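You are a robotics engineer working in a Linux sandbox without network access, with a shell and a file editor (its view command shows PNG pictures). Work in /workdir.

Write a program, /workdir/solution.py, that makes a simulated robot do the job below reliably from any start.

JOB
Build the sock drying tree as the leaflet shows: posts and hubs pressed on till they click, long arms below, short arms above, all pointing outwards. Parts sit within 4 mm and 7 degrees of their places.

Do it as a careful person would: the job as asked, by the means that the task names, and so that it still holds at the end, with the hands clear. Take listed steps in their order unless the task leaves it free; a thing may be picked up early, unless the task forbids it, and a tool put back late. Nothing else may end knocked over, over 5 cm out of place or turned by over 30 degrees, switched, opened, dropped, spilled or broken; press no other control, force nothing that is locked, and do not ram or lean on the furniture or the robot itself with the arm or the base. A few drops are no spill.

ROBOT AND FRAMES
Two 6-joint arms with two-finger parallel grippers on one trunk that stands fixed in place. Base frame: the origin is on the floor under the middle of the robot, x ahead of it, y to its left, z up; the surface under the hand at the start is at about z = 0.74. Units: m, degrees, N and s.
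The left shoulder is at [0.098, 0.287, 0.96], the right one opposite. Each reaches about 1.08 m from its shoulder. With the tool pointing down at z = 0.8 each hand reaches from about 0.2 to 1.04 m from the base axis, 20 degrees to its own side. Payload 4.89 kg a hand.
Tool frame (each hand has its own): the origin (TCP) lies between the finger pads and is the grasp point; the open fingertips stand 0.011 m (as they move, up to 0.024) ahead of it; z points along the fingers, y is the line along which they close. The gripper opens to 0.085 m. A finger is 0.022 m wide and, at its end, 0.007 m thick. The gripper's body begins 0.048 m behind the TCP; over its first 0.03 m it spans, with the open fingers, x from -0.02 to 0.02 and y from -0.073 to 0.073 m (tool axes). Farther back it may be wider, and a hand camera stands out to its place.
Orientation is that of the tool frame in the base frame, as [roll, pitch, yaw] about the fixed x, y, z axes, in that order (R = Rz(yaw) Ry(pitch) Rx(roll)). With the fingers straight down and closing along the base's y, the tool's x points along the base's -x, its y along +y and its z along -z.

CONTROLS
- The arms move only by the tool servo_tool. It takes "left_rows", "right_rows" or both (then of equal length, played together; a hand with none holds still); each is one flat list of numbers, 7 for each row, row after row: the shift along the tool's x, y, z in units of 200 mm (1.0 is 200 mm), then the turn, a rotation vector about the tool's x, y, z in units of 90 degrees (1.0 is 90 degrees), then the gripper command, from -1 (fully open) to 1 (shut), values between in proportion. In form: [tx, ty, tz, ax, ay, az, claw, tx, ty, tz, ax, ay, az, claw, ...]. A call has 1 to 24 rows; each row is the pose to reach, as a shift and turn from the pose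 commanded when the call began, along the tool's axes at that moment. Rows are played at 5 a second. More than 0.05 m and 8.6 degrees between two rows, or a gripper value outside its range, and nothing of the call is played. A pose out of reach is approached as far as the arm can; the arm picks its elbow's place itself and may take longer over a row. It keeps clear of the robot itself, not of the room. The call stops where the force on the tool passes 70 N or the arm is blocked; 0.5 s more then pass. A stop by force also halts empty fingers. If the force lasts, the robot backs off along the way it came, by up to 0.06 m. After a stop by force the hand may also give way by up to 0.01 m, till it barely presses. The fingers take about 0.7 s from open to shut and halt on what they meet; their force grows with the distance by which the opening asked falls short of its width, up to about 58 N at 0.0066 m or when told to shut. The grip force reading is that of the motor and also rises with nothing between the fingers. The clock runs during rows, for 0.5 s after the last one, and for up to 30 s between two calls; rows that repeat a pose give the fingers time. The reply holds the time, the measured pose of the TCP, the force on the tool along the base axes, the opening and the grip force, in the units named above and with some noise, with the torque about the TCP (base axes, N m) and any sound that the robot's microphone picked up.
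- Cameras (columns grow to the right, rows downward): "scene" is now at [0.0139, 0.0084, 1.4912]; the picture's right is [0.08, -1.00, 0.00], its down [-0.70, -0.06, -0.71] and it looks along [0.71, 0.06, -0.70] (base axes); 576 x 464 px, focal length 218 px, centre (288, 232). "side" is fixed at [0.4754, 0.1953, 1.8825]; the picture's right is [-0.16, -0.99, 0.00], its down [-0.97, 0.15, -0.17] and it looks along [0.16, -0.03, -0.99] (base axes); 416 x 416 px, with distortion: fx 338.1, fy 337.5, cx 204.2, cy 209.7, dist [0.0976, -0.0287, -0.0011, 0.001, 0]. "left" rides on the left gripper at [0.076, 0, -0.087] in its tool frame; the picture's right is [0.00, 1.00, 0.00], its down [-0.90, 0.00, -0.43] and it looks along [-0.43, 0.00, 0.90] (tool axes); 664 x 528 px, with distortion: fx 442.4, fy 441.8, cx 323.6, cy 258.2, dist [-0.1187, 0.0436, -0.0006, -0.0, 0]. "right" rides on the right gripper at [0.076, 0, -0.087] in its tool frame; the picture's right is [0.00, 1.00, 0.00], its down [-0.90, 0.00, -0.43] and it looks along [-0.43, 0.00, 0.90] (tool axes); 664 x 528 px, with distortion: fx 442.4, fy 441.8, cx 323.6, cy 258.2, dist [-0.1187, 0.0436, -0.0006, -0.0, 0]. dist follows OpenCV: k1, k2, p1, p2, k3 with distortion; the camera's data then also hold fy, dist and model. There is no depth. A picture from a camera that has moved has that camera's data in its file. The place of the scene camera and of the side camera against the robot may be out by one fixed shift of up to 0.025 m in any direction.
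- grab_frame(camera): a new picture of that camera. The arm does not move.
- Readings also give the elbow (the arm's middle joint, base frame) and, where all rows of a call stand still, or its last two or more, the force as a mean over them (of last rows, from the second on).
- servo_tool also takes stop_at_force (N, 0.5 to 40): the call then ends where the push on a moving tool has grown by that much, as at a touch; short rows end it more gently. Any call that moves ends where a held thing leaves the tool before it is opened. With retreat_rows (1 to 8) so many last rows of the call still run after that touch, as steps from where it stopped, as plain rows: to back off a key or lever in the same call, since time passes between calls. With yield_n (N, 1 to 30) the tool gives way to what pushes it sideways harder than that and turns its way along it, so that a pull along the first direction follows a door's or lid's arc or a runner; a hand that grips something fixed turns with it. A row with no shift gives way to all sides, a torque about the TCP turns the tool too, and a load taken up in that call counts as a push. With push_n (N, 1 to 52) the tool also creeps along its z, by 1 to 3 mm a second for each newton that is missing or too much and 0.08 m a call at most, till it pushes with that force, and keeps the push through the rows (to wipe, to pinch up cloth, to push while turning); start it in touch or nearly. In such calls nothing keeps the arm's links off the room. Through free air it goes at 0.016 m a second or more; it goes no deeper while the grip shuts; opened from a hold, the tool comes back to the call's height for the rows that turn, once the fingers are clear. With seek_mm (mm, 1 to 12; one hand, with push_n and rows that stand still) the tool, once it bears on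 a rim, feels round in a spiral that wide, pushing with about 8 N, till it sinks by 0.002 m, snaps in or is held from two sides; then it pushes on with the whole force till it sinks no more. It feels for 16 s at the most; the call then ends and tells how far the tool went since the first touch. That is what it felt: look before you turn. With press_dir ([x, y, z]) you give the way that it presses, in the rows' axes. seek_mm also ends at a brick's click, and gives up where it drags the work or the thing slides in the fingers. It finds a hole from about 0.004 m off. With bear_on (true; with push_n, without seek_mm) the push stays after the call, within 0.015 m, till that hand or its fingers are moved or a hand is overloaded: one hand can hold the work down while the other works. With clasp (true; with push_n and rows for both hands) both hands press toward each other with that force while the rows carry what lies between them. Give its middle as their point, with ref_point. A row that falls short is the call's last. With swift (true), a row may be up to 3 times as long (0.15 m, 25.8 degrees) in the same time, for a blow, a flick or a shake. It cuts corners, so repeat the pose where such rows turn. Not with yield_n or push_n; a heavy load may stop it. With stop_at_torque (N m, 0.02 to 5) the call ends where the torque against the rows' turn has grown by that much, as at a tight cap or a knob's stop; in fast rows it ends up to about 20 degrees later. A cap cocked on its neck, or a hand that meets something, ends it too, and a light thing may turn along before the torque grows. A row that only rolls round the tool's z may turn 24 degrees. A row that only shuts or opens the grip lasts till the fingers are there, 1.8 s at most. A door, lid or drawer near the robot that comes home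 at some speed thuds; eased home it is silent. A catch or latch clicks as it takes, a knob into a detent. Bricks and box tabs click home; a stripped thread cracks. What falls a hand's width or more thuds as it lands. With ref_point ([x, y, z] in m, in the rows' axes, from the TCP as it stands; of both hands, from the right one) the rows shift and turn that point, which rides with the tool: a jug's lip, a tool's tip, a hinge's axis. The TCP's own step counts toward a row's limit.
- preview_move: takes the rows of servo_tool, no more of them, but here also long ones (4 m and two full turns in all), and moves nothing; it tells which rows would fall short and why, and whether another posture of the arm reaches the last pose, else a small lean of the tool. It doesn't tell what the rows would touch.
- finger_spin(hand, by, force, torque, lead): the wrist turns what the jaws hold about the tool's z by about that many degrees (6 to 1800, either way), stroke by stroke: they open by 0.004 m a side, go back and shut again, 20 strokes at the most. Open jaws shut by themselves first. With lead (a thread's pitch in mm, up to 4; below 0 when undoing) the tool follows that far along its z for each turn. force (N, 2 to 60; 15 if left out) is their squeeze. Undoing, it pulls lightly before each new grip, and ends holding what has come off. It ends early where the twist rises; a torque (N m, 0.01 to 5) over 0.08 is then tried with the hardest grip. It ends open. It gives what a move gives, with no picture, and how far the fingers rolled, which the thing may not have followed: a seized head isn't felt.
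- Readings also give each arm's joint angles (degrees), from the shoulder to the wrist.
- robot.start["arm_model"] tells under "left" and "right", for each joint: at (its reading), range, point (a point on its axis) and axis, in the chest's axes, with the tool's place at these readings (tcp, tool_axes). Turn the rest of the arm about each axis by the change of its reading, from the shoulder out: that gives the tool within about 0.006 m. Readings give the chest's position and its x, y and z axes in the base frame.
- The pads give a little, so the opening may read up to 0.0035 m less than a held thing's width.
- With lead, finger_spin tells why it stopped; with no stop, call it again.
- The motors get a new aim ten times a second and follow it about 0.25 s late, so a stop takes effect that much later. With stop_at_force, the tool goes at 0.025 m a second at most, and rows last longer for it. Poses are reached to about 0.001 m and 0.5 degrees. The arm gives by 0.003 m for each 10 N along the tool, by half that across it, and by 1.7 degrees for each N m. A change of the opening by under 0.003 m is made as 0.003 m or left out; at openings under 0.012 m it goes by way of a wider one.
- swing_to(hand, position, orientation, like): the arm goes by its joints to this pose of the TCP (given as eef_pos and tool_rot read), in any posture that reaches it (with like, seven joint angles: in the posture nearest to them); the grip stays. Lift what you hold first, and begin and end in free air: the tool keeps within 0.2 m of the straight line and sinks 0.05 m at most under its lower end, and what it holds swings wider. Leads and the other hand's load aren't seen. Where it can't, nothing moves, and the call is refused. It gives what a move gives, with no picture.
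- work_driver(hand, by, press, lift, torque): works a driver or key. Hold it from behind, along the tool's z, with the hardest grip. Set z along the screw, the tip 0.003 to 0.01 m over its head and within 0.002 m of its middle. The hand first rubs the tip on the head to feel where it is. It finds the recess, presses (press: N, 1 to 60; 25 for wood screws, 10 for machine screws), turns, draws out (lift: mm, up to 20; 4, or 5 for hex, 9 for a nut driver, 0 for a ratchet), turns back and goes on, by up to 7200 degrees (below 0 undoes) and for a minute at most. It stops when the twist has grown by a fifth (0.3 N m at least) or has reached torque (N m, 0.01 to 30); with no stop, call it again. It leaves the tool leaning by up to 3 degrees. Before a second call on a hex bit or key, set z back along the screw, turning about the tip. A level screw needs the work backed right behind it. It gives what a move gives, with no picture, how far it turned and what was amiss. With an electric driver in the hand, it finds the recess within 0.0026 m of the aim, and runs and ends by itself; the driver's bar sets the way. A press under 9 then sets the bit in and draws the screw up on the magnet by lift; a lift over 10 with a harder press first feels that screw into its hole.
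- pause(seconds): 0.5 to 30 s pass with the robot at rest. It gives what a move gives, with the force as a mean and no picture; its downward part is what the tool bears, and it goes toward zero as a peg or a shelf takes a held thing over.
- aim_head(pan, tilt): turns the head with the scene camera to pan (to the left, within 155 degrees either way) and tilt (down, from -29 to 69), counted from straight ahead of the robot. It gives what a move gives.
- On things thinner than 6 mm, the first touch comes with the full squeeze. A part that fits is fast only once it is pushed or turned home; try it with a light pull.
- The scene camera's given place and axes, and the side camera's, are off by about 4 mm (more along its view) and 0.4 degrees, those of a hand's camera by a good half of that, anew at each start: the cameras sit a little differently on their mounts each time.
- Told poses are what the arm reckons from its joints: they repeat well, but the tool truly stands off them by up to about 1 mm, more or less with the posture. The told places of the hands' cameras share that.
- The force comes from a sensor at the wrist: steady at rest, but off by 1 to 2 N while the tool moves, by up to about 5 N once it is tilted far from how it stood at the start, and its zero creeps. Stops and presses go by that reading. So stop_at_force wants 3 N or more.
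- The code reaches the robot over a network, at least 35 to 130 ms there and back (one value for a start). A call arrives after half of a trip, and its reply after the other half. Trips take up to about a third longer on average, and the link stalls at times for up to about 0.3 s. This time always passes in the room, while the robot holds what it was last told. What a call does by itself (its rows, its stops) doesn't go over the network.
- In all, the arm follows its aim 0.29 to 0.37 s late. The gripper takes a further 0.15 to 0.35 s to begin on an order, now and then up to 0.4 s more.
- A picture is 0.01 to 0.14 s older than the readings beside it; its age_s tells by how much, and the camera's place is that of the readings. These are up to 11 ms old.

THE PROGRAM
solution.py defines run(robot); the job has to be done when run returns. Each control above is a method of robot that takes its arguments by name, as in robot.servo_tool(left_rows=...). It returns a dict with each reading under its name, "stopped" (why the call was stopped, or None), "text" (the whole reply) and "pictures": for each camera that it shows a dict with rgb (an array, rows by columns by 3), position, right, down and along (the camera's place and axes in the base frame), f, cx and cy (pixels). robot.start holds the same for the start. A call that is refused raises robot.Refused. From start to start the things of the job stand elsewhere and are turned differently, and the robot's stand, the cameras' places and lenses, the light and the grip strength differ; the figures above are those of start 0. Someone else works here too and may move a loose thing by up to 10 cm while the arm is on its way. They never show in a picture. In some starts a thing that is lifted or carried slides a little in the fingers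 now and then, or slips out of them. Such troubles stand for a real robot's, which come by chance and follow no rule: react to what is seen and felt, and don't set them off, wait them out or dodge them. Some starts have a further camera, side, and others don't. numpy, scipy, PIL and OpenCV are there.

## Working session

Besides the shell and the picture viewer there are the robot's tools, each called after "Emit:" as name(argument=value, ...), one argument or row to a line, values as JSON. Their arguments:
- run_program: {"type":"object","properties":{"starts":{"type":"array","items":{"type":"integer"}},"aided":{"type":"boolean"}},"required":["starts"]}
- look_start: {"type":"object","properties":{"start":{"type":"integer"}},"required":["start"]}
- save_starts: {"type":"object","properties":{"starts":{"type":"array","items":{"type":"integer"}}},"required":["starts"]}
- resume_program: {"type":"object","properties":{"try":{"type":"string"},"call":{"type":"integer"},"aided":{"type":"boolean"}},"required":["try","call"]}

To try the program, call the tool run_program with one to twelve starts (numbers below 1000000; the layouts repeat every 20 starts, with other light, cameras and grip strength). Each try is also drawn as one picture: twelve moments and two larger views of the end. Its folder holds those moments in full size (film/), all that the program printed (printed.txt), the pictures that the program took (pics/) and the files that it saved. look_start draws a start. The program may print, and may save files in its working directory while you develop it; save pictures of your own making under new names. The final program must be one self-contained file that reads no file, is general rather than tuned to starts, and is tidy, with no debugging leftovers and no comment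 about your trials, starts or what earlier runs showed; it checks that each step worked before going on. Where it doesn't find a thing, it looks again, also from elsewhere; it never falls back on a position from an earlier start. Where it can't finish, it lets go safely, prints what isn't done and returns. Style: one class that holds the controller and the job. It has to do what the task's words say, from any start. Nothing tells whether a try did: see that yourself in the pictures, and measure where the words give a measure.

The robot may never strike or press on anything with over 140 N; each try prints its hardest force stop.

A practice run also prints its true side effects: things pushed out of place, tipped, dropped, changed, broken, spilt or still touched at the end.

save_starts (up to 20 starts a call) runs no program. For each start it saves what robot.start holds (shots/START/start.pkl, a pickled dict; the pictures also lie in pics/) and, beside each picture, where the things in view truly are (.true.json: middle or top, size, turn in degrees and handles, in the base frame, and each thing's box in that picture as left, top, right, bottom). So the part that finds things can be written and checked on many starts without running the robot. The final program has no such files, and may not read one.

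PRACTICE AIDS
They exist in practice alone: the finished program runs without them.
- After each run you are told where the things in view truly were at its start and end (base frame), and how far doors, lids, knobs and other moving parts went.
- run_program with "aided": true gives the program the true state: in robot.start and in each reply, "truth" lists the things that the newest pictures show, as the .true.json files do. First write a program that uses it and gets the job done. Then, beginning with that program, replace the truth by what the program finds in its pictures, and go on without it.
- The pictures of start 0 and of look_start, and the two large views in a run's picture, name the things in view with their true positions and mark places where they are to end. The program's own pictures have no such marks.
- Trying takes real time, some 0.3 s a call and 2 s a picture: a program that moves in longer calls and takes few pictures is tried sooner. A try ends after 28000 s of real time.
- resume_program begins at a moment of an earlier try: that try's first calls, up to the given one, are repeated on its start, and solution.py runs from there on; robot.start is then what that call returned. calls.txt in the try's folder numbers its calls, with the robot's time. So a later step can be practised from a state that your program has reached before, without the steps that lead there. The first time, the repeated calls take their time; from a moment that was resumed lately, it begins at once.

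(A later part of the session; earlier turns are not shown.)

```bash
cd /workdir/dev; cat src/p4_job.py src/p6_plan.py
```

```text
# ---------------------------------------------------------------------------------------------
# The tree, and the ways to hold its parts
# ---------------------------------------------------------------------------------------------

QUARTERS = [frame(yaw=yaw) for yaw in range(0, 360, 90)]

# The leaflet's steps: how many of each kind, the first seat in the foot's frame, and how deep it goes in.
STEPS = {
    "thick post": Record(count=1, seat=frame(z=0.022), depth=0.020),
    "middle hub": Record(count=1, seat=frame(z=0.104), depth=0.018),
    "long arm": Record(count=4, seat=frame(HOLE_RADIUS * MM, 0, 0.109), depth=0.021),
    "thin post": Record(count=1, seat=frame(z=0.130, yaw=45), depth=0.020),
    "knob hub": Record(count=1, seat=frame(z=0.212, yaw=45), depth=0.018),
    "short arm": Record(count=4, seat=frame(yaw=45) @ frame(HOLE_RADIUS * MM, 0, 0.217), depth=0.021),
}
STOREYS = (list(STEPS)[:3], list(STEPS)[3:])


def names_of(kind):
    count = STEPS[kind].count if kind in STEPS else 1
    return [kind] if count == 1 else [f"{kind} {number + 1}" for number in range(count)]


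def kind_of(name):
    return name.rstrip(" 1234")


def other_than(hand):
    return HANDS[1 - HANDS.index(hand)]


def trunk_of(tree):
    return {name: place for name, place in tree.items() if "arm" not in name}


def joined(members):
    return [body for name, place in members.items() for body in placed(SHAPES[kind_of(name)], place)]


@lru_cache(maxsize=None)
def rests(kind):
    """The poses in which a thing may rest on a level top, the upright one first."""
    shape = SHAPES[kind]
    centre = np.average([body.middle for body in shape], axis=0, weights=[body.half.prod() for body in shape])[1:]
    outline = corners_of(shape)[:, 1:]
    outline = outline[ConvexHull(outline).vertices]
    sides = [end - start for start, end in zip(outline, np.roll(outline, -1, axis=0))
             if MM < (centre - start) @ unit(end - start) < np.linalg.norm(end - start) - MM]
    rolls = sorted((-np.degrees(np.arctan2(z, y)) for y, z in sides), key=abs)
    return [resting(shape, roll) for roll in (rolls if kind in STEPS else rolls[:1])]


def landings(kind):
    """The poses in which a thing may be let go, each with the rest that it then takes, the upright ones first."""
    upright, *lying = rests(kind)
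    tipped = [(resting(SHAPES[kind], roll), upright) for roll in (TIPPED, -TIPPED) if "arm" in kind]
    return [(upright, upright), *tipped, *zip(lying, lying)]


def postures(kind, may_lie):
    """The rests, turned every way that looks different."""
    size = np.ptp(corners_of(SHAPES[kind]), axis=0)
    is_square = abs(size[0] - size[1]) < MM
    return [frame(yaw=yaw) @ rest for rest in rests(kind)[:None if may_lie else 1]
            if not (is_square and rest[2, 1] < -0.1)
            for yaw in range(0, 90 if is_square and abs(rest[2, 2]) > 0.99 else 360, 6 if size.max() > 0.09 else 10)]


def settled(kind, pose, leeway=0.006):
    """The resting pose on the table that is within the leeway of this pose, or None."""
    for rest in rests(kind):
        result = frame(z=TABLE, yaw=yaw_of(pose)) @ rest
        shift = middle_of(SHAPES[kind], pose) - middle_of(SHAPES[kind], result)
        if angle(result, pose) < 7 and abs(shift[2]) < leeway:
            return shifted(result, *shift[:2])
    return None


def grasps(opening, width, *ways):
    """The ways to hold one kind of part: tool poses in its frame and their costs.  Those that cost nothing suit building."""
    tools, costs = zip(*ways)
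    return Record(opening=opening, width=width, tools=np.array(tools), costs=np.array(costs))


def all_round(height, middle, reach, leans):
    """From straight above at that height, and leaning about the middle."""
    return ([(turn @ frame(z=height) @ DOWN, 0) for turn in QUARTERS]
            + [(turn @ frame(z=middle, pitch=lean) @ frame(z=reach) @ DOWN, 0.6 if lean == -25 else 1)
               for turn, lean in product(QUARTERS, leans)])


def by_bar(*places):
    return [(frame(x, 0, 0.035, pitch=lean) @ frame(yaw=yaw) @ DOWN, 0.3 * (x != places[0]) + 0.02 * abs(lean) + yaw / 1e4)
            for x, yaw, lean in product(places, (0, 180), (0, -25, 25))]


def by_clip(*places):
    """Closing along the bar, so that the hand can roll an arm that has fallen over."""
    fingertips = ((55, 5.4, 5.2), (90, -6, 8.5), (135, 0.7, 13.4), (180, 0, 18))   # lean, y and z in mm
    return [(frame(x, side * y * MM, z * MM, roll=-side * lean) @ frame(z=fingertip(0.012), yaw=yaw) @ DOWN, 1 + 4 * x)
            for x, (lean, y, z), side, yaw in product(places, fingertips, (1, -1), (90, 270))]


def suits(tools):
    """Which of the tool poses point down steeply enough and close nearly level."""
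    return (tools[..., 2, 2] < -0.38) & (np.abs(tools[..., 2, 1]) < 0.5)


def fits_rest(ways, rest):
    """Which of the ways to hold a part leave the hand clear of the top that it rests on."""
    balls = carried(hand_balls(ways.opening), rest @ ways.tools)
    return suits(rest @ ways.tools) & ((balls[..., 2] - balls[..., 3]).min(axis=1) > 0.001)


POST_GRASPS = all_round(0.087, 0.065, 0.024, (-25, -45, 45, -65, 65, -90, 90))
HUB_GRASPS = all_round(0.028, 0.013, 0.018, (-25, -45, 45, -90, 90, -135, 135, 180))
GRASPS = {
    "foot": grasps(0.06, 0.026, *all_round(0.050, 0.030, 0.022, (-25,))),
    "thick post": grasps(0.045, 0.019, *POST_GRASPS),
    "thin post": grasps(0.042, 0.015, *POST_GRASPS),
    "middle hub": grasps(FULL_OPENING, 0.059, *HUB_GRASPS),
    "knob hub": grasps(FULL_OPENING, 0.059, *HUB_GRASPS),
    "long arm": grasps(0.034, 0.012, *by_bar(0.032, 0.0905), *by_clip(0.068, 0.113)),
    "short arm": grasps(0.034, 0.012, *by_bar(0.032, 0.0855), *by_clip(0.063, 0.108)),
}
# Tool poses about a point that is to be pinched just inside the pads' lower corner; x leads towards the hand.
PINCHES = [frame(z=0.002, pitch=lean) @ frame(7 * MM * -(lean > 0), 0, 0.02, yaw=roll) @ DOWN
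           for lean, roll in (*product((0, 25, 45, 62), (0, 180)), (0, 90), (0, 270))]
DRAG = 0.14                    # how far a part that cannot be picked up is drawn
HOVER, CLOSE = 0.075, 0.04     # how far short of a grasp the hand looks at the part
LIFT = 0.06                    # how far a part is raised straight up
MOVING_COST = 1.0              # the price of carrying a part to another spot, in the units of the grasps' costs
REPEAT_COST = 4.0              # the price of each further try with the same hand and grasp
OVERHANG_COST = 20.0           # the price of having something above a part
MARGINS = ((0, 0.02, 0.06, 0.005), (0, 0.02, 0.06, -1), (0, 0.008, 0.04, -1))   # to joint limits, things, table, swing
NO_WAY = 100.0
MOST_PICKS, MOST_SETBACKS, MOST_IN_A_ROW = 12, 40, 5
TIPPED = 15                    # an arm that is let go with this roll rocks upright
SEARCH_ORDER = ("foot", "holder", "middle hub", "knob hub", "long arm", "short arm", "thick post", "thin post")
PROBES = ((0, 0), (1.6, 0), (-1.6, 0), (0, 1.6), (0, -1.6), (3.2, 0), (-3.2, 0))   # mm off a seat, in tool axes
SURVEYS = (((0.58, 0.14, 15), (0.58, 0.14, -14), (0.58, 0.44, -14), (0.58, 0.44, 15)),   # x, y, lean of the hand
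           ((0.68, 0.02, 20), (0.5, 0.02, -5), (0.5, 0.3, -5), (0.68, 0.3, 20), (0.68, 0.56, 5)))


def seats(kind):
    return np.array([turn @ STEPS[kind].seat for turn in QUARTERS])


def tree_with(kinds):
    """The members of a tree that has all the parts of these kinds."""
    return {"foot": np.eye(4), **{name: seat for kind in kinds for name, seat in zip(names_of(kind), seats(kind))}}


def is_home(seen, place):
    """Whether a part that was seen in that pose sits in its place; it cannot sit too deep."""
    x, y, z = (seen - place)[:3, 3]
    return np.hypot(x, y) < 0.004 and -0.006 < z < 0.003 and angle(seen, place) < 5


def steps_before(kind):
    return list(STEPS)[:list(STEPS).index(kind)]

    # ----- Planning -----

    def handling(self, ways, poses, bodies, rise, to_build):
        """The cost, by pose of the part, hand and grasp, of getting at it there and of raising it that far."""
        tools = np.asarray(poses)[:, None] @ ways.tools
        chosen = suits(tools) & ((ways.costs == 0) | (not to_build))
        costs = np.full((len(HANDS), *chosen.shape), NO_WAY)
        tools = tools[chosen]
        tools = np.concatenate([tools, frame(z=rise) @ tools, tools @ frame(z=-0.03), tools @ frame(z=-0.11)])
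        for number, hand in enumerate(HANDS if chosen.any() else ()):
            room = self.room(hand, tools, ways.opening, bodies).reshape(4, -1, 3) * [1, 1, 3]
            room[-1, :, 0] += 0.03     # that far back the arm may come in from the side
            room = room.min(axis=(0, 2))
            cost = ways.costs[np.nonzero(chosen)[1]] + 2 * ramp(-room, -0.015, 0) ** 2
            costs[number][chosen] = np.where(room > 0.002, cost, NO_WAY)
        return costs.swapaxes(0, 1)

    def fetching(self, kind, pose, bodies, to_build=False, ways=None):
        """The cost, by hand and grasp, of picking a part up from that pose or of putting it down there."""
        costs = self.handling(ways or GRASPS[kind], [pose], bodies, LIFT, to_build)[0]
        column = carried(part_balls(kind), np.array([shifted(pose, z=z) for z in np.arange(LIFT, 0.25, 0.03)]))
        return costs + OVERHANG_COST * (gaps(column, bodies).min() < 0.012)

    def reluctance(self, name):
        """The extra cost, by hand and grasp, of the ways that have been tried on the part more than once."""
        return REPEAT_COST * np.maximum(self.picks[name] - 1, 0)

    def seating(self, kind, site, loose):
        """The cost, by free seat, hand and grasp, of building a part of that kind into a tree at the site."""
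        bodies = loose + placed(joined(tree_with(steps_before(kind))), site)
        return self.handling(GRASPS[kind], site @ self.free_seats(kind), bodies, STEPS[kind].depth + 0.055, True)

    def outlook(self, kind, site, *left_out):
        """The loose bodies, and those of the tree, when parts of that kind are built in at the site."""
        kinds = steps_before(kind) + [kind] * (STEPS[kind].count > 1)
        gone = [name for name in self.poses if kind_of(name) in ("foot", *steps_before(kind))]
        return self.bodies(*gone, *self.tree, *left_out), placed(joined(tree_with(kinds)), site)

    def free_seats(self, kind):
        return np.array([seat for seat in seats(kind) if not any(np.allclose(seat, taken) for taken in self.tree.values())])

    def assignment(self, kind, site):
        """Pairs the loose parts of a kind with free seats; gives the steps, the cheapest first.

        A step without a hand is one whose part has to be moved to another spot beforehand.
        """
        names, free = [name for name in names_of(kind) if name not in self.tree], self.free_seats(kind)
        loose, _ = self.outlook(kind, site, *names_of(kind))
        at_seats = self.seating(kind, site, loose)
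        if STEPS[kind].count > 1 and gaps(carried(part_balls(kind), site @ seats(kind)), loose).min() < 0.015:
            at_seats += NO_WAY
        steps = []
        for name in names:
            loose, tree = self.outlook(kind, site, name)
            bodies = loose + tree if self.is_on_table(name) else self.bodies(name)
            costs = self.fetching(kind, self.poses[name], bodies, True) + self.reluctance(name) + at_seats
            if name not in self.rack and self.is_underfoot(name, site):
                costs += NO_WAY
            for seat, cost, at_seat in zip(free, costs, at_seats):
                hand, grasp = np.unravel_index(cost.argmin(), cost.shape)
                by_detour = at_seat.min() + MOVING_COST * (1 + 4 * (name in self.rack))
                is_direct = cost.min() < OVERHANG_COST
                steps.append(Record(name=name, seat=seat, grasp=grasp,
                                    hand=HANDS[hand] if is_direct else None, cost=cost.min() if is_direct else by_detour))
        table = np.array([step.cost for step in steps]).reshape(len(names), len(free))
        return sorted((steps[row * len(free) + column] for row, column in zip(*linear_sum_assignment(table))),
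                      key=lambda step: step.cost)

    def is_on_table(self, name):
        return apply(self.poses[name], corners_of(SHAPES[kind_of(name)]))[:, 2].min() < TABLE + 0.015

    def is_underfoot(self, name, site):
        """Whether the part is in the way of a foot that has yet to be moved to the site."""
        balls = carried(part_balls(kind_of(name)), self.poses[name][None])
        return distance(site, self.poses["foot"]) > 0.005 and gaps(balls, placed(SHAPES["foot"], site)).min() < 0.012

    def leaving(self, name, bodies):
        """Where the part is, the ways to hold it, and by hand and way the cost of taking it from there."""
        ways = GRASPS[kind_of(name)]
        for hand, load in self.loads.items():
            if load.name == name:
                return Record(pose=self.tools[hand] @ load.grip, ways=grasps(ways.opening, ways.width, (inverse(load.grip), 0)),
                              costs=np.array([[NO_WAY * (other != hand)] for other in HANDS]))
        costs = self.fetching(kind_of(name), self.poses[name], bodies) + self.reluctance(name)
        return Record(pose=self.poses[name], ways=ways, costs=costs)

    def transfer(self, name, start, spots, bodies):
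        """The cheapest way to carry a part from its start to one of the spots, among these bodies."""
        costs = np.array([self.fetching(kind_of(name), spot, bodies, ways=start.ways) for spot in spots]) + start.costs
        spot, hand, grasp = np.unravel_index(costs.argmin(), costs.shape)
        return Record(cost=costs.min(), spot=spots[spot], hand=HANDS[hand], grasp=grasp)

    def foot_transfer(self, site, bodies):
        return self.transfer("foot", self.leaving("foot", bodies), site @ np.array(QUARTERS), bodies)

    def choose_site(self):
        """Where the foot should stand, so that the tree is built with the fewest and the roomiest moves."""
        foot = self.poses["foot"]
        loose = [name for name in self.poses if name not in self.rack and name not in self.tree]
        sites = [(0.0, foot)] if settled("foot", foot) is not None else []
        for x, y in product(np.arange(0.44, 0.8, 0.025), np.arange(-0.25, 0.26, 0.025)):
            site = frame(x, y, TABLE)
            if map_value(self.table_edge, [[x, y]])[0] > 0.11 and not self.is_underfoot("holder", site):
                least = MOVING_COST * (1 + sum(self.is_underfoot(name, site) for name in loose))
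                sites += [(least + distance(site, foot), site @ frame(yaw=yaw)) for yaw in range(0, 90, 15)]
        best_cost, best_site = NO_WAY, None
        for least, site in sorted(sites, key=lambda item: item[0]):
            if least > best_cost - 0.5:
                break
            cost = 0.0 if site is foot else MOVING_COST + distance(site, foot)
            for kind in reversed(STEPS):
                if cost < best_cost:
                    cost += sum(step.cost for step in self.assignment(kind, site))
            if cost < best_cost and site is not foot:
                staying = self.bodies("foot", *(name for name in loose if self.is_underfoot(name, site)))
                cost += self.foot_transfer(site, staying).cost
            if cost < best_cost:
                best_cost, best_site = cost, site
        if best_site is None:
            raise RuntimeError("there is no place where the hands could build the tree")
        self.dbg = best_cost
        return best_site

    def prospects(self, name):
        """A function that tells what it will cost to build the part in from an upright pose."""
        kind = kind_of(name)
        if kind == "foot":
            return lambda pose: 0
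        loose, tree = self.outlook(kind, self.site, name)
        at_seats = self.seating(kind, self.site, loose)
        at_seats = at_seats[at_seats.min(axis=(1, 2)) < NO_WAY] + self.reluctance(name)

        def cost(pose):
            by_seat = (self.fetching(kind, pose, loose + tree, True) + at_seats).min(axis=(1, 2))
            if by_seat.min(initial=NO_WAY) >= OVERHANG_COST:
                return NO_WAY
            return np.minimum(by_seat - at_seats.min(axis=(1, 2)), 2).mean()
        return cost

    def choose_spot(self, name, margin=0.03):
        """A way to carry the part to a free spot, as upright as can be, from which it can go on, or None."""
        kind, bodies = kind_of(name), self.bodies(name)
        shape, start = SHAPES[kind], self.leaving(name, bodies)
        keep_off = bodies + placed(SHAPES["foot"][:kind != "foot"], self.site)
        places = [frame(x, y, TABLE, yaw=yaw) for x, y, yaw
                  in product(np.arange(0.42, 0.9, 0.04), np.arange(-0.52, 0.53, 0.04), range(0, 360, 45))]
        efforts = [distance(place, frame(*middle_of(shape, start.pose)))
                   + angle(place, frame(yaw=yaw_of(start.pose))) / 900 for place in places]
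        upright, onward = self.prospects(name), np.zeros(len(GRASPS[kind].costs), bool)
        for rank, (rest, outcome) in enumerate(landings(kind)):
            best = Record(cost=NO_WAY)
            for number in np.argsort(efforts) if (start.costs[:, fits_rest(start.ways, rest)] < NO_WAY).any() else ():
                place, balls = places[number], carried(part_balls(kind), places[number] @ rest[None])
                if efforts[number] > best.cost - 0.1 - (rank > 0):
                    break
                if map_value(self.table_edge, balls).min() < 0.04 or gaps(balls, keep_off, margin).min() < margin:
                    continue
                later = (upright(place @ outcome) if outcome is rests(kind)[0]
                         else self.fetching(kind, place @ outcome, bodies)[:, onward].min(initial=NO_WAY))
                if later < NO_WAY:
                    way = self.transfer(name, start, [place @ rest], bodies)
                    way.cost, way.outcome = way.cost + efforts[number] + later, place @ outcome
                    best = min(best, way, key=lambda way: way.cost)
            if best.cost < NO_WAY:
                return best
            onward |= fits_rest(GRASPS[kind], rest)
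        return None

    def pinches(self, name):
        """Ways to pinch a part anyhow and to draw it over the table to a freer place, the best first."""
        kind, pose, bodies = kind_of(name), self.poses[name], self.bodies(name)
        main, balls = SHAPES[kind][0], carried(part_balls(kind), pose[None])[0]
        opening = min(GRASPS[kind].width + 0.03, FULL_OPENING)
        reach = (main.half - 0.008) * (main.half > 0.03)
        points = np.unique(apply(pose, main.middle + np.outer(np.linspace(-1, 1, 7), reach)), axis=0)
        ways = []
        for heading in (frame(yaw=yaw) for yaw in range(0, 360, 15)):
            path = np.array([frame(*share * DRAG * heading[:2, 0], 0.004) for share in (0.1, 0.25, 0.5, 0.75, 1)])
            column = carried(balls, np.array([frame(z=height) @ path[-1] for height in (0, 0.1, 0.2)]))
            if gaps(carried(balls, path), bodies).min() < -0.003 or map_value(self.table_edge, column).min() < 0.03:
                continue
            freedom = gaps(column, bodies, 0.08).min()
            for hand in HANDS:
                tools = np.array([frame(*point) @ heading @ pinch for point, pinch in product(points, PINCHES)])
                stages = [(tools @ frame(z=-back), opening, self.bodies()) for back in (0, 0.015, 0.03, 0.07, 0.11)]
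                stages += [(step @ tools, GRASPS[kind].width, bodies) for step in path]
                room = np.min([self.room(hand, *stage) + [0, 0, 0.01] for stage in stages], axis=(0, 2))
                ways += [Record(hand=hand, tool=tool, opening=opening, end=path[-1] @ tool, merit=freedom + 10 * min(gap, 0.006))
                         for tool, gap in zip(tools, room) if gap > 0.0005]
        return sorted(ways, key=lambda way: -way.merit)
```

```bash
cd /workdir/dev; cat src/p7_steps.py src/p8_job.py
```

```text
    # ----- Handling -----

    def is_holding(self, hand):
        return abs(self.widths[hand] - GRASPS[kind_of(self.loads[hand].name)].width) < 0.004

    def pick(self, hand, name, grasp):
        """Looks at the part twice on the way to it, takes it and lifts it."""
        kind, planned = kind_of(name), self.poses[name]
        ways = GRASPS[kind]
        hold = ways.tools[grasp]
        self.picks[name][HANDS.index(hand), grasp] += 1
        if self.picks[name].sum() > MOST_PICKS:
            raise RuntimeError(f"the {kind} has been tried too often")
        self.openings[hand] = min(self.openings[hand], ways.opening)
        for backs in ((HOVER, CLOSE, 0.03, 2 * HOVER), (CLOSE, 0.03)):
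            self.travel(hand, *(self.poses[name] @ hold @ frame(z=-back) for back in backs))
            if self.openings[hand] < ways.opening:
                self.set_fingers(hand, ways.opening)
            self.locate([self.look(hand)], name)
            if distance(self.poses[name], planned) > 0.02 or angle(self.poses[name], planned) > 10:
                raise RuntimeError(f"the {kind} has been moved")
        target = self.poses[name] @ hold
        self.rack.pop(name, None)
        self.move(hand, target @ frame(z=-0.03))
        if self.feel(hand, target, 7):
            self.doubt(name, f"the fingers met something on the way to the {kind}")
        self.set_fingers(hand, 0)
        if abs(self.widths[hand] - ways.width) > 0.004:
            self.doubt(name, f"the fingers did not close on the {kind}")
        offset = untwist(inverse(self.tools[hand]) @ target) * [1, 0, 1, 0, 1, 0]
        self.loads[hand] = Record(name=name, grip=twist(offset) @ inverse(hold))
        del self.poses[name]
        self.move(hand, shifted(self.aims[hand], z=LIFT))
        if not self.is_holding(hand):
            raise RuntimeError(f"the {kind} has slipped in the fingers")

    def release(self, hand, pose):
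        """Opens the fingers and draws them clear, leaving the load at that pose."""
        name = self.loads.pop(hand).name
        self.poses[name] = pose
        self.set_fingers(hand, GRASPS[kind_of(name)].opening)
        self.move(hand, self.aims[hand] @ frame(z=-CLOSE))

    def put_down(self, hand, spot, outcome):
        """Lowers the load to the spot till it touches, lets go, and sees that it has come to rest as the outcome."""
        load = self.loads[hand]

        def aim(height):
            return shifted(spot @ inverse(load.grip), z=height)

        self.travel(hand, aim(LIFT))
        self.weigh_up(hand, self.look(hand))
        self.move(hand, aim(LIFT - 0.005))
        if not self.feel(hand, aim(0.005), 7):
            self.feel(hand, aim(-0.012), 4, 0.001)
        elif self.is_holding(hand):
            self.weigh_up(hand, self.look(hand))
        self.release(hand, outcome)
        self.locate([self.look(hand)], load.name)

    def lose(self, hand):
        """Notes the hand's load as astray since it was last held."""
        load = self.loads.pop(hand)
        self.poses[load.name] = self.tools[hand] @ load.grip
        self.astray.append(load.name)

    def let_go(self, hand):
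        """Lowers the load, however it hangs, and lets go at the touch."""
        self.feel(hand, shifted(self.aims[hand], z=TABLE + 0.01 - self.aims[hand][2, 3]), 4, 0.01)
        self.lose(hand)
        self.set_fingers(hand, min(self.widths[hand] + 0.022, FULL_OPENING))
        self.move(hand, self.aims[hand] @ frame(z=-CLOSE))

    def lay_down(self, hand):
        """Lets go of the load where the table is the most free."""
        tool, points = self.aims[hand], map_points()[::3, ::3].reshape(-1, 3)
        free = np.minimum(map_value(self.table_edge, points), gaps(as_balls(points + 0.012 * UP), self.bodies(), 0.15))
        shifts = (points - tool[:3, 3])[np.argsort(0.1 * np.linalg.norm(points - tool[:3, 3], axis=1) - free)]
        self.travel(hand, *(shifted(tool, x, y, z + 0.24) for x, y, z in shifts[:150]))
        self.let_go(hand)

    def drag_out(self, name):
        """Pinches a part that cannot be picked up, draws it over the table and looks where it has got to."""
        ways = self.pinches(name) if name not in self.rack else []
        way = next((way for way in ways[3 * self.drags:][:12] + ways[:3] if self.route(way.hand, way.tool @ frame(z=-HOVER))), None)
        if way is None:
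            self.doubt(next(iter(self.group(name))), f"no hand can get at the {kind_of(name)}")
        self.drags += 1
        _log("drag", name, way.hand, _ps(way.tool), _ps(way.end), round(way.merit, 3), len(ways))
        self.travel(way.hand, way.tool @ frame(z=-HOVER))
        self.set_fingers(way.hand, way.opening)
        self.feel(way.hand, way.tool, 4)
        self.set_fingers(way.hand, 0)
        if self.widths[way.hand] < 0.005:
            self.doubt(name, f"the fingers did not close on the {kind_of(name)}")
        self.loads[way.hand] = Record(name=name, grip=inverse(self.tools[way.hand]) @ self.poses.pop(name))
        self.feel(way.hand, way.end, 6, 0.007)
        self.let_go(way.hand)
        self.search()

    def shift_aside(self, name):
        """Carries the part to a better spot, or else a loose part that is near enough to be in the way."""
        balls = carried(part_balls(kind_of(name)), self.poses[name][None])
        gap_to = {other: gaps(balls, placed(SHAPES[kind_of(other)], pose), 0.06).min() for other, pose in self.poses.items()
                  if other != name and other not in self.tree and other not in self.rack}
        for part in [name] + sorted((other for other in gap_to if gap_to[other] < 0.06), key=gap_to.get):
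            way = self.choose_spot(part, 0.03 if part == name else 0.06)
            if way:
                _log("spot", part, way.hand, way.grasp, _ps(way.spot), round(way.cost, 2))
                self.pick(way.hand, part, way.grasp)
                return self.put_down(way.hand, way.spot, way.outcome)
        self.drag_out(name)

    def line_up(self, hand, seat):
        """Brings the load to just above its seat, by pictures that show both; gives the tool's pose at home."""
        load = self.loads[hand]
        step = STEPS[kind_of(load.name)]

        def aim(height):
            return shifted(self.poses["foot"] @ seat @ inverse(load.grip), z=step.depth + height)

        self.travel(hand, aim(0.018) @ frame(x=-0.04 if step.count == 1 else -0.022), aim(0.018))
        views = []
        for _ in range(5):
            view = self.look(hand)
            if not self.weigh_up(hand, view):
                raise RuntimeError(f"the {kind_of(load.name)} is not seen between the fingers")
            views = views[:1] + [self.past_load(hand, view)]
            self.locate(views, "foot", list(trunk_of(self.tree))[-2:])
            if len(views) > 1 and distance(self.tools[hand], aim(0.007)) < 0.002:
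                return aim(-step.depth)
            if distance(self.poses["foot"], self.site) > 0.02:
                raise RuntimeError("the tree has been moved")
            if self.feel(hand, aim(0.007), 6):
                raise RuntimeError(f"the {kind_of(load.name)} met something above its seat")
        raise RuntimeError(f"the {kind_of(load.name)} does not settle over its seat")

    def push(self, hand, force):
        down = [float(value) for value in -self.tools[hand][2, :3]]
        self.play(hand, [self.aims[hand]] * 7, push_n=force, press_dir=down)

    def left_over(self, hand, home):
        return self.tools[hand][2, 3] - home[2, 3]

    def enter(self, hand, home, depth):
        """Lowers the load into its seat, feeling about for it if need be; gives the tool's pose at home."""
        rim = depth - 0.0035
        for x, y in PROBES:
            aim = home @ frame(x * MM, y * MM)
            self.move(hand, shifted(aim, z=max(depth, rim) + 0.004))
            self.feel(hand, shifted(aim, z=-0.002), 4, 0.002)
            self.dbg = (f"touch {x} {y}", self.loads[hand].name, self.left_over(hand, home))
            rim = max(rim, self.left_over(hand, home))
            self.push(hand, 8)
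            self.dbg = ("push", self.loads[hand].name, self.left_over(hand, home))
            if not self.is_holding(hand):
                break
            if self.left_over(hand, home) < rim - 0.005:
                return aim
            self.move(hand, shifted(aim, z=max(depth, rim) + 0.007))
        raise RuntimeError(f"the {kind_of(self.loads[hand].name)} did not enter its seat")

    def press_on(self, hand, home, clicks):
        """Presses harder and harder till a click is heard; without one, a light pull tells whether the load is fast."""
        for force in (20, 35, 50, 52):
            if self.clicks == clicks:
                self.push(hand, force)
                self.dbg = (f"press {force}", self.loads[hand].name, self.left_over(hand, home))
        if self.clicks > clicks:
            return True
        self.move(hand, self.tools[hand])
        return self.feel(hand, shifted(self.aims[hand], z=0.008), 4, 0.0005)

    def ease_in(self, hand, home, mouth):
        """Rocks an arm whose peg jams about the hole's mouth, till it slides down."""
        for tilt in (-2, -2, -2, 8):
            if self.left_over(hand, home) > 0.0025:
                self.move(hand, shifted(mouth @ frame(pitch=tilt) @ inverse(mouth) @ self.tools[hand], z=0.002))
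                self.push(hand, 8)
                self.dbg = (f"ease {tilt}", self.loads[hand].name, self.left_over(hand, home))
        if self.left_over(hand, home) > 0.009:
            raise RuntimeError(f"the {kind_of(self.loads[hand].name)} jams in its seat")

    def insert(self, hand, seat):
        """Puts the load into its seat and lets go.  It counts as built in if it is fast, or felt and seen to sit."""
        name = self.loads[hand].name
        step = STEPS[kind_of(name)]
        home, clicks = self.line_up(hand, seat), self.clicks
        home, place = self.enter(hand, home, step.depth), self.poses["foot"] @ seat
        if step.count > 1:
            self.ease_in(hand, home, place @ frame(z=step.depth))
        elif self.press_on(hand, home, clicks):
            self.tree[name] = seat
            return self.release(hand, place)
        left_over = self.left_over(hand, home)
        self.release(hand, shifted(place, z=max(left_over - 0.001, 0)))
        self.locate([self.look(hand)], name)
        _log("   seated", name, _ps(inverse(place) @ self.poses[name]))
        if step.count == 1 or left_over > 0.0035 or not is_home(self.poses[name], place):
            raise RuntimeError(f"the {kind_of(name)} is not home in its seat")
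        self.tree[name], self.poses[name] = seat, place

    # ----- Setbacks -----

    def lift_clear(self, hand):
        """Feels its way up with a load that may have swung, and away from the tree if it catches there."""
        load = self.loads[hand]
        outwards = 0.05 * unit((self.tools[hand] - self.site)[:3, 3] * [1, 1, 0])
        if self.tools[hand][2, 3] < TABLE + 0.33 and self.feel(hand, shifted(self.aims[hand], z=CLOSE), 4, 0.002):
            self.feel(hand, shifted(self.aims[hand], *outwards), 4, 0.002)
            self.feel(hand, shifted(self.aims[hand], z=CLOSE), 4, 0.002)
        if not self.weigh_up(hand, self.look(hand)):
            x, _, z = middle_of(SHAPES[kind_of(load.name)], inverse(PADS) @ load.grip)
            load.grip = swung(load.grip, -np.degrees(np.arctan2(x, z)) * (abs(x) > LEAST_LEVER))

    def withdraw(self, hand):
        """Notes a load that is gone as astray, and draws the hand clear of whatever it is near."""
        if hand in self.loads:
            self.set_fingers(hand, 0)
            if self.widths[hand] > 0.003:
                return self.lift_clear(hand)
            self.lose(hand)
        if self.openings[hand] == 0:
            self.set_fingers(hand, min(self.widths[hand] + 0.022, FULL_OPENING))
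        room = self.room(hand, self.tools[hand][None], self.widths[hand], self.bodies())[0]
        if room[1] < 0.015 or room[2] < 0.04:
            self.feel(hand, self.aims[hand] @ frame(z=-CLOSE), 7)

    def regain(self, is_urgent):
        """Gets back to a state with the hands empty and every thing's place known."""
        for hand in HANDS:
            self.withdraw(hand)
        self.search()
        for hand, load in list(self.loads.items()):
            way = None if is_urgent else self.choose_spot(load.name)
            if way:
                self.put_down(hand, way.spot, way.outcome)
            else:
                self.lay_down(hand)
                self.search()

    def attempt(self, step, *arguments):
        """Does the step and tells whether it worked.  After a setback things are set in order again."""
        for failures in range(MOST_IN_A_ROW + 1):
            try:
                if failures:
                    self.regain(failures > 3)
                else:
                    step(*arguments)
                return not failures
            except self.troubles as trouble:
                _log("TROUBLE", self.robot.n, repr(trouble) if isinstance(trouble, ValueError) else trouble)
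                self.setbacks += 1
                if failures == MOST_IN_A_ROW or self.setbacks > MOST_SETBACKS:
                    raise

    def clear_away(self, hand):
        """Leaves the hand empty and away from the work, as far as that can be done."""
        with suppress(*self.troubles):
            self.withdraw(hand)
        for put_away in (self.lay_down, self.let_go):
            if hand in self.loads:
                with suppress(*self.troubles):
                    put_away(hand)
        with suppress(*self.troubles):
            self.park(hand)

    # ----- The job -----

    def prepare_site(self):
        """Clears a site, makes every part fit to be fetched, and stands the foot there."""
        for hand in HANDS:
            self.calibrate(hand)
        self.site = self.choose_site()
        _log("site", _ps(self.site), self.dbg)
        for kind in STEPS:
            for step in self.assignment(kind, self.site):
                if not step.hand:
                    self.shift_aside(step.name)
        if self.site is not self.poses["foot"]:
            way = self.foot_transfer(self.site, self.bodies("foot"))
            self.pick(way.hand, "foot", way.grasp)
            self.put_down(way.hand, way.spot, way.spot)
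            for hand in HANDS:
                self.calibrate(hand)

    def add_part(self, kind):
        """Takes one step towards having all the parts of that kind in the tree."""
        if len(self.tree) == 1 and distance(self.poses["foot"], self.site) > 0.02:
            self.prepare_site()
        self.site = self.poses["foot"]
        step = min(self.assignment(kind, self.site), key=lambda step: self.is_on_table(step.name))
        if step.hand:
            self.pick(step.hand, step.name, step.grasp)
            self.insert(step.hand, step.seat)
        else:
            self.shift_aside(step.name)

    def sits(self, name, views):
        """Whether the views show a part of the tree in its place."""
        shape, place = SHAPES[kind_of(name)], self.poses[name]
        result = examine(views, shape, place, IN_SEAT, self.bodies(name), reaches=(5, 3, 2, 2))
        self.dbg = ("sits", name, Record(**{**vars(result), "pose": inverse(place) @ result.pose}))
        return result.is_good and is_home(result.pose, place)

    def inspect(self):
        """Looks at the arms from above, as they are not fast.  One that has left its place counts as not built in."""
        doubtful, views = [name for name in self.tree if name not in trunk_of(self.tree)], []
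        for reach, hands in product((0.3, 0.24, 0.2), (HANDS, HANDS[::-1])):
            if doubtful:
                middles = [middle_of(SHAPES[kind_of(name)], self.poses[name]) for name in doubtful]
                views += filter(None, [self.look_at(np.mean(middles, axis=0), reach, hands)])
            if doubtful and len(views) > 1:
                self.locate(views[-2:], "foot", list(trunk_of(self.tree)))
                doubtful = [name for name in doubtful if not self.sits(name, views[-2:])]
        for name in doubtful:
            del self.tree[name]
            self.astray.append(name)
        if doubtful:
            raise RuntimeError(f"a {kind_of(doubtful[0])} has left its seat")

    def lacking(self):
        """The kind of each part that is not built in, in the leaflet's order."""
        return [kind for kind in STEPS for name in names_of(kind) if name not in self.tree]

    def build(self):
        self.attempt(self.search)
        while not self.attempt(self.prepare_site):
            continue
        for storey in STOREYS:
            is_done = False
            while not is_done:
                kinds = [kind for kind in self.lacking() if kind in storey]
                if kinds:
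                    self.attempt(self.add_part, kinds[0])
                else:
                    is_done = self.attempt(self.inspect)

    def work(self):
        """Builds the tree, clears the hands away and reports."""
        try:
            self.build()
        except self.troubles as trouble:
            print(f"Stopped: {trouble}.")
        for hand in sorted(HANDS, key=lambda hand: distance(self.tools[hand], HOMES[hand]), reverse=True):
            self.clear_away(hand)
        print(f"Not built in: {', '.join(self.lacking())}." if self.lacking() else "The sock drying tree is built.")


def run(robot):
    TreeBuilder(robot).work()
```

```bash
cd /workdir/dev; cat src/p5_robot.py
```

```text
# ---------------------------------------------------------------------------------------------
# The controller and the job
# ---------------------------------------------------------------------------------------------

class TreeBuilder:
    """Moves the robot and builds the tree.  A step that goes wrong raises RuntimeError."""

    def __init__(self, robot):
        self.robot = robot
        self.tools, self.widths, self.forces = {}, {}, {}
        self.troubles = (RuntimeError, ValueError, robot.Refused)
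        self.clicks = self.setbacks = self.drags = 0
        self.picks = {name: np.zeros((len(HANDS), len(GRASPS[kind].costs)))    # counted by hand and grasp
                      for kind in GRASPS for name in names_of(kind)}
        self.read(robot.start)
        self.aims = dict(self.tools)           # hand: the pose last commanded
        self.openings = dict(self.widths)      # hand: the opening last asked for
        self.mounts = {hand: inverse(self.tools[hand]) @ told_pose(robot.start["pictures"][hand]) for hand in HANDS}
        self.calibrated = {}                   # hand: the foot's pose when the mount of its camera was measured
        self.table_colours = {}                # hand: the table's colour as its camera shows it
        self.table_seen = np.zeros(MAP_SIZE, bool)
        self.table_edge = np.zeros(MAP_SIZE)   # how far each map cell lies inside the free table top
        self.free_space = free_space(self.table_seen)
        self.poses = {}                        # name: pose, of each thing at rest, as last seen
        self.astray = [name for kind in SHAPES if kind not in IN_HOLDER for name in names_of(kind)]
        self.loads = {}                        # hand: the name of what it holds, and its pose in the tool frame
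        self.tree = {"foot": np.eye(4)}        # name: pose in the foot's frame, of the parts built in
        self.rack = {"holder": np.eye(4), **IN_HOLDER}
        self.site = None                       # the pose that the foot is to have

    # ----- Moving -----

    def read(self, reply):
        for hand in HANDS:
            self.tools[hand] = frame(*reply[hand + "_eef_pos"], *reply[hand + "_tool_rot"])
            self.widths[hand] = min(reply[hand + "_width"], FULL_OPENING)
            self.forces[hand] = np.linalg.norm(reply[hand + "_ft_force"])
        self.clicks += "snap" in (reply.get("heard") or "")
        return reply

    def play(self, hand, poses, **options):
        """One servo call through the tool poses; gives the reason if it was stopped.

        The rows count from the commanded pose, and the joints settle up to a millimetre off it.
        So that pose is reckoned along, and only drawn towards the readings.
        """
        units, claw = np.repeat([0.2, np.pi / 2], 3), 1 - 2 * self.openings[hand] / FULL_OPENING
        rows = [float(value) for pose in poses for value in (*untwist(inverse(self.aims[hand]) @ pose) / units, claw)]
        stopped = self.read(self.robot.servo_tool(**{hand + "_rows": rows}, **options))["stopped"]
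        is_there = not stopped and distance(poses[-1], self.tools[hand]) < 0.002 and angle(poses[-1], self.tools[hand]) < 1.5
        self.aims[hand] = poses[-1] @ twist(untwist(inverse(poses[-1]) @ self.tools[hand]) * (0.3 if is_there else 1))
        return stopped

    def follow(self, hand, courses):
        """Moves from course to course, easing into and out of each stretch."""
        calls = [[]]
        for start, end in zip(courses, courses[1:]):
            corners = np.linspace(start, end, 2 + int(row_count(start, end) / 14))
            for first, last in zip(corners, corners[1:]):
                share = np.linspace(0, 1, 1 + int(np.ceil(1.5 * row_count(first, last))))[1:, None]
                if len(calls[-1]) + len(share) > 22:
                    calls.append([])
                calls[-1] += list(first + (last - first) * (3 - 2 * share) * share ** 2)
        calls[-1] += [courses[-1]] * 2
        for rows in calls:
            tools = tools_on(np.array(rows))
            for _ in range(3):
                stopped = self.play(hand, tools)
                if stopped:
                    raise RuntimeError(f"the {hand} hand {stopped}")
                error = distance(self.tools[hand], tools[-1])
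                tools = tools[-1:].repeat(2, axis=0)
                if not 0.003 < error < 0.04 or self.forces[hand] > 14:
                    break
            if error > 0.003:
                raise RuntimeError(f"the {hand} hand fell short of its aim")

    def move(self, hand, goal):
        """Moves in a straight line."""
        self.follow(hand, [course_of(hand, self.aims[hand]), course_of(hand, goal)])

    def feel(self, hand, goal, force, step=0.005):
        """Moves slowly in a straight line, and tells whether a touch ended the move."""
        start, end = course_of(hand, self.aims[hand]), course_of(hand, goal)
        count = int(np.clip(np.ceil(distance(self.tools[hand], goal) / step), 1, 23))
        courses = np.vstack([np.linspace(start, end, count + 1)[1:], end])
        return bool(self.play(hand, tools_on(courses), stop_at_force=force))

    def set_fingers(self, hand, opening):
        self.openings[hand] = opening
        self.play(hand, [self.aims[hand]] * 2)

    def bodies(self, *left_out):
        return [body for name, pose in self.poses.items() if name not in left_out
                for body in placed(SHAPES[kind_of(name)], pose)]

    def room(self, hand, tools, opening, bodies, load=None):
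        """For each tool pose: the room to the joints' limits, to the things around and to the table."""
        balls = hand_balls(opening)
        if load:
            balls = np.vstack([balls, *carried(part_balls(kind_of(load.name)), load.grip[None])])
        arm, slack = arm_posture(hand, tools)
        balls = np.concatenate([carried(balls, tools), arm], axis=1)
        around = np.minimum(gaps(balls, bodies), map_value(self.free_space, balls) - balls[..., 3])
        return np.stack([slack, around.min(1), (balls[..., 2] - balls[..., 3]).min(1) - TABLE], axis=1)

    def route(self, hand, goal):
        """The shortest of a family of routes that keeps its distance from everything, or None.

        If it can, it also leaves room for a load to swing down in the fingers.
        """
        start, end = course_of(hand, self.aims[hand]), course_of(hand, goal)
        bodies, load = self.bodies(), self.loads.get(hand)
        opening = self.widths[hand]
        sweep = swing_balls(kind_of(load.name), load.grip) if load else hand_balls(opening)[:1]

        def room_on(courses):
            tools = tools_on(courses)
            return np.column_stack([self.room(hand, tools, opening, bodies, load), gaps(carried(sweep, tools), bodies).min(1)])

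        def raised(course, height, pull):
            return np.array([*course[:2] + pull * unit(ARM_BASES[hand][:2] - course[:2]), height, *course[3:]])

        def is_free(courses, wanted):
            path = np.vstack([np.linspace(a, b, 2 + int(4 * row_count(a, b))) for a, b in zip(courses, courses[1:])])
            for course, room in zip((start, end), at_ends):
                away = np.linalg.norm((path - course) * [1, 1, 0, 0.1, 0.1, 0.1], axis=1, keepdims=True)
                wanted = np.minimum(wanted, room - 0.002 + 0.15 * away)
            return all((room_on(path[k::4]) >= wanted[k::4]).all() for k in range(min(4, len(path))))

        at_ends = room_on(np.array([start, end]))
        if at_ends[1, :3].min() < -0.002:
            return None
        routes = [[start, end]]
        for height, pull_out, pull_in in product(max(start[2], end[2]) + 0.035 * np.arange(9), *[(0, 0.08, 0.2)] * 2):
            first, last = raised(start, height, pull_out), raised(end, height, pull_in)
            routes += [[start, first, last, end], [start, first, np.append(first[:3], last[3:]), last, end],
                       [start, first, np.append(last[:3], first[3:]), last, end]]
        routes.sort(key=lambda courses: sum(row_count(a, b) for a, b in zip(courses, courses[1:])))
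        return next((courses for wanted in MARGINS for courses in routes if is_free(courses, wanted)), None)

    def travel(self, hand, *goals):
        """Goes to the first of the goals that can be reached, with the other hand out of the way."""
        courses = next(filter(None, (self.route(hand, goal) for goal in goals)), None)
        if courses is None:
            raise RuntimeError(f"the {hand} hand has no free route")
        self.park(other_than(hand))
        self.follow(hand, courses)

    def park(self, hand):
        if distance(self.tools[hand], HOMES[hand]) > 0.02:
            courses = self.route(hand, HOMES[hand])
            if courses is None:
                raise RuntimeError(f"the {hand} hand cannot get out of the way")
            self.follow(hand, courses)

    # ----- Seeing -----

    def look(self, hand):
        picture = self.robot.grab_frame(camera=hand)["pictures"][hand]
        view = pinhole_view(picture, self.tools[hand] @ self.mounts[hand])
        view.is_calibrated = hand in self.calibrated
        view = without(view, placed(gripper_shape(self.widths[hand]), self.tools[hand]))
        colour = table_colour(view)
        if colour is not None:
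            self.table_colours[hand] = colour
        view.paints = paint_maps(view.rgb, self.table_colours.get(hand, np.array([120, 140, 120])))
        return view

    def past_load(self, hand, view):
        """The view without the pixels that the hand's load covers."""
        load = self.loads.get(hand)
        return without(view, placed(SHAPES[kind_of(load.name)], self.tools[hand] @ load.grip)) if load else view

    def survey_views(self, stations):
        """Pictures of the whole table from above everything on it."""
        views = []
        for hand in HANDS:
            self.park(other_than(hand))
            for x, y, lean in stations:
                courses = self.route(hand, frame(x, y * SIDES[hand], 1.13, pitch=-lean) @ DOWN)
                if courses:
                    self.follow(hand, courses)
                    views.append(self.past_load(hand, self.look(hand)))
        return views

    def map_table(self, views=()):
        """Adds the table top in the views to the map, and what lies under the known things."""
        for view in views:
            is_table = cv2.blur(view.paints["table"] * view.usable, (7, 7))
            self.table_seen |= sample(is_table, project(view, map_points())) > 0.6
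        is_covered = gaps(as_balls(map_points() + 0.012 * UP), self.bodies()) < 0.02
        table = ndimage.binary_opening(self.table_seen) | is_covered
        table = closed(table, 0.02)
        labels, _ = ndimage.label(table)
        if not table.any():
            raise RuntimeError("the table is not in sight")
        table = labels == np.bincount(labels[table]).argmax()
        self.table_edge = ndimage.distance_transform_edt(table) * MAP_CELL
        self.free_space = free_space(table)

    def group(self, name):
        """The things that are joined to this one, with their poses in the frame of the first of them."""
        return self.tree if name in self.tree else self.rack if name in self.rack else {name: np.eye(4)}

    def note(self, name, pose):
        """Notes the pose of the frame of the thing's group."""
        self.poses.update({member: pose @ place for member, place in self.group(name).items()})

    def refine(self, views, name, shape, guess, others):
        """Fits a group's shape, resting on the table if it seems to, and leaning on something otherwise."""
        kind = kind_of(next(iter(self.group(name))))
        spread, leeway = (ON_TABLE, 0.006) if all(view.is_calibrated for view in views) else (NEAR_TABLE, 0.015)

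        def fitted(guess, spread, reaches=(5, 3, 2, 2)):
            result = examine(views, shape, guess, spread, others, reaches=reaches, pivot=level_pivot(shape, guess))
            result.rest = settled(kind, result.pose, leeway)
            return result

        results, rest = [], settled(kind, guess, leeway)
        if rest is None:
            results = [fitted(guess, ANYHOW), fitted(guess, ANYHOW, (20, 10, 5, 3, 2))]
            rest = max(results, key=lambda result: result.support).rest
        if rest is not None:
            rough = fitted(rest, spread, (20, 10, 5, 3, 2))
            turns = range(-30, 46, 15) if list(self.group(name)) == ["foot"] else ()
            results += [rough, fitted(rest, spread)] + [fitted(rough.pose @ frame(yaw=turn), spread) for turn in turns]
        best = max(results, key=lambda result: result.support * (1 if result.rest is None else 1.1))
        best.pose = best.pose if best.rest is None else best.rest
        return best

    def identify(self, views, kind, may_lie):
        """Searches the views for the things of that kind that are astray, and notes those that it finds."""
        names = [name for name in self.astray if kind_of(name) == kind]
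        if not names or not views:
            return
        shape = joined(trunk_of(self.group(names[0])) if kind == "foot" else self.group(names[0]))
        others = self.bodies(*(member for name in self.astray for member in self.group(name)))
        area, spread = closed(self.table_edge > 0, 0.1), ANYHOW if may_lie else NEAR_TABLE
        results = [self.refine(views if may_lie else [view], names[0], shape, result.pose, others)
                   for view in views for result in detect(view, shape, postures(kind, may_lie), spread, others, area)]
        guesses = [self.poses[name] for name in names if name in self.poses]
        if kind in STEPS and may_lie and "foot" in self.poses:
            guesses += list(self.poses["foot"] @ self.free_seats(kind))
        results += [self.refine(views, names[0], shape, guess, others) for guess in guesses]
        for result in sorted(results, key=lambda result: -result.merit - result.in_sight):
            middle = apply(result.pose, shape[0].middle)
            if names and result.is_good and result.in_sight > 0.25 and gaps(as_balls(middle[None]), others)[0] > 0.004:
                name = names.pop(0)
                turns = QUARTERS if name == "foot" and name in self.poses else QUARTERS[:1]
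                pose = min((result.pose @ turn for turn in turns), key=lambda pose: angle(pose, self.poses.get(name, pose)))
                self.dbg = ("identify", name, result)
                self.note(name, pose)
                self.astray.remove(name)
                others += placed(shape, pose)

    def search(self):
        """Looks for the things that are astray: first about where they were, then all over the table.

        Every setback changes the viewpoints.
        """
        change = 0.04 * ((self.setbacks + 1) % 3 - 1)
        for name, order in product(list(self.astray), (1, -1)):
            if name in self.astray and name in self.poses:
                last = middle_of(SHAPES[kind_of(name)], self.poses[name])
                below, hands = np.append(last[:2], TABLE), self.nearest_hands(last)[::order]
                views = [self.look_at(below, 0.27 + change / 2, hands, (-60, -30, 0, 30, 60)),
                         self.look_at(below, 0.36 - change, hands, (-150, -120, -90, 90, 120, 150)),
                         not self.is_on_table(name) and self.look_at(last, 0.22 + change / 2, hands)]
                self.identify(list(filter(None, views)), kind_of(name), True)
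        for stations in SURVEYS:
            if self.astray:
                views = self.survey_views(np.add(stations, [change, -change, 0]))
                self.map_table(views)
                for kind in SEARCH_ORDER:
                    self.identify(views, kind, bool(self.calibrated))
                self.map_table()
        if self.astray:
            raise RuntimeError(f"the {kind_of(self.astray[0])} is not to be seen")

    def viewpoints(self, hand, point, reach, rolls):
        """Free tool poses from which the camera sees the point from that far, the nearest first."""
        sight_line = self.mounts[hand][:3, 3] + reach * np.array([-0.26, 0, 0.966])
        x, y, _ = point - ARM_BASES[hand]
        heading = frame(yaw=np.degrees(np.arctan2(y, x)))
        tools = np.array([frame(*point) @ heading @ frame(pitch=-lean) @ frame(yaw=roll) @ DOWN @ frame(*-sight_line)
                          for lean, roll in product((0, 15, 30), rolls)])
        room = self.room(hand, tools, self.widths[hand], self.bodies(), self.loads.get(hand))
        here = course_of(hand, self.aims[hand])
        return sorted(tools[(room > [0.005, 0.025, 0.06]).all(axis=1)],
                      key=lambda tool: row_count(here, course_of(hand, tool)) + 200 * (1 + tool[2, 2]))

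    def look_at(self, point, reach, hands, rolls=range(-150, 151, 30)):
        """A picture of the point by the first of the hands that can get one, or None."""
        for hand in hands:
            for tool in self.viewpoints(hand, point, reach, rolls)[:4]:
                self.park(other_than(hand))
                courses = self.route(hand, tool)
                if courses:
                    self.follow(hand, courses)
                    return self.past_load(hand, self.look(hand))
        return None

    def nearest_hands(self, point):
        return sorted(HANDS, key=lambda hand: (hand in self.loads, np.linalg.norm(point - ARM_BASES[hand])))

    def doubt(self, name, reason):
        """Notes the thing as astray, so that it will be searched for, and raises the reason."""
        self.astray.append(name)
        raise RuntimeError(reason)

    def locate(self, views, name, focus=None):
        """Brings the pose of the thing and its group up to date, or notes it as astray.

        focus names the members that the fit goes by.
        """
        members = self.group(name)
        chosen = {member: members[member] for member in focus or members}
        result = self.refine(views, name, joined(chosen), self.poses[name] @ inverse(members[name]), self.bodies(*chosen))
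        self.dbg = ("sight", name, result)
        if not result.is_good:
            self.doubt(next(iter(members)), f"the {kind_of(name)} is not where it was")
        self.note(name, result.pose)

    def weigh_up(self, hand, view):
        """Finds how the load lies between the fingers; tells whether it was seen there.

        Its weight makes a load swing about the pads if its middle lies beside them, and sink otherwise.
        """
        load = self.loads[hand]
        shape, tool = SHAPES[kind_of(load.name)], self.tools[hand]
        others = self.bodies() + placed(gripper_shape(self.widths[hand] + 0.001), tool)
        view = Record(**{**vars(view), "usable": view.framed})
        lever = middle_of(shape, load.grip)[0]
        swings = abs(lever) > LEAST_LEVER

        def slid(grip, x=0, z=0, swing=0):
            return frame(x * MM, 0, z * MM) @ swung(grip, -np.sign(lever) * swing)

        def fitted(grip, spread, reaches, flanks=1.0):
            result = examine([view], shape, tool @ grip, spread, others, reaches=reaches,
                             pivot=inverse(grip) @ PADS, flanks=flanks)
            result.grip = inverse(tool) @ result.pose
            return result

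        def is_far(grip):
            return distance(inverse(grip) @ PADS, inverse(load.grip) @ PADS) > 0.01 or angle(grip, load.grip) > 7

        centred = fitted(load.grip, (0.1, 1, 0.1, 0.3, 0.1, 0.3), (6, 3, 2)).grip
        amounts = np.arange(-2, 12, 0.5)
        grips = [slid(centred, swing=amount) if swings else slid(centred, z=amount) for amount in amounts]
        contrasts = np.array([crosswise_contrast(view, placed(shape, tool @ grip), others) for grip in grips])
        spread = (0.3, 0.5, 0.3, 0.3, 0.5, 0.3) if swings else (0.3, 0.5, 1, 0.3, 0.3, 0.3)
        result = fitted(grips[np.argmax(contrasts - 0.07 * np.abs(amounts))], spread, (3, 2, 2), 0.1)
        if result.found < 0.6:
            grips = [slid(load.grip, *slide) for slide in
                     product(range(-12, 13, 6), range(-6, 19, 6), range(-40, 137 if swings else 41, 8))]
            grips.sort(key=lambda grip: -agreement(view, placed(shape, tool @ grip), others)[0])
            rival = max((fitted(grip, (2, 0.5, 2, 0.3, 3, 0.3), (20, 10, 5, 3, 2)) for grip in grips[:8]),
                        key=lambda rival: rival.merit)
            if is_far(rival.grip) and rival.merit > result.merit + 0.15:
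                result = rival
        self.dbg = ("load", load.name, result)
        if result.found < 0.4 or result.score < 0.4:
            return False
        has_slid_far, load.grip = is_far(result.grip), result.grip
        if has_slid_far:
            raise RuntimeError(f"the {kind_of(load.name)} has slid far in the fingers")
        return True

    def calibrate(self, hand):
        """Finds how the camera sits on the hand, from pictures taken all round the foot where it now stands."""
        if hand in self.calibrated and distance(self.calibrated[hand], self.poses["foot"]) < 0.02:
            return
        point = apply(self.poses["foot"], [0, 0, 0.04])
        views = [self.look_at(point, reach, [hand], rolls) for reach, rolls in
                 ((0.2, (-120, -90)), (0.2, (0, -30, 30)), (0.2, (120, 90)), (0.32, (90, 60, 30, 0)))]
        views = list(filter(None, views))
        if len(views) < 3:
            return
        self.locate(views[:1], "foot")
        result = examine(views, joined(self.tree), self.poses["foot"], (5, 5, 0.1, 0.01, 0.01, 5),
                         self.bodies(*self.tree), reaches=(16, 10, 5, 3, 2, 2), mount_spread=(2, 2, 3, 0.3, 0.3, 0.3))
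        self.dbg = ("calibrate", "foot", result)
        if result.found < 0.7:
            raise RuntimeError(f"the {hand} camera's pictures of the foot do not agree")
        self.note("foot", result.pose)
        self.mounts[hand] = self.mounts[hand] @ result.seat
        self.calibrated[hand] = result.pose
```

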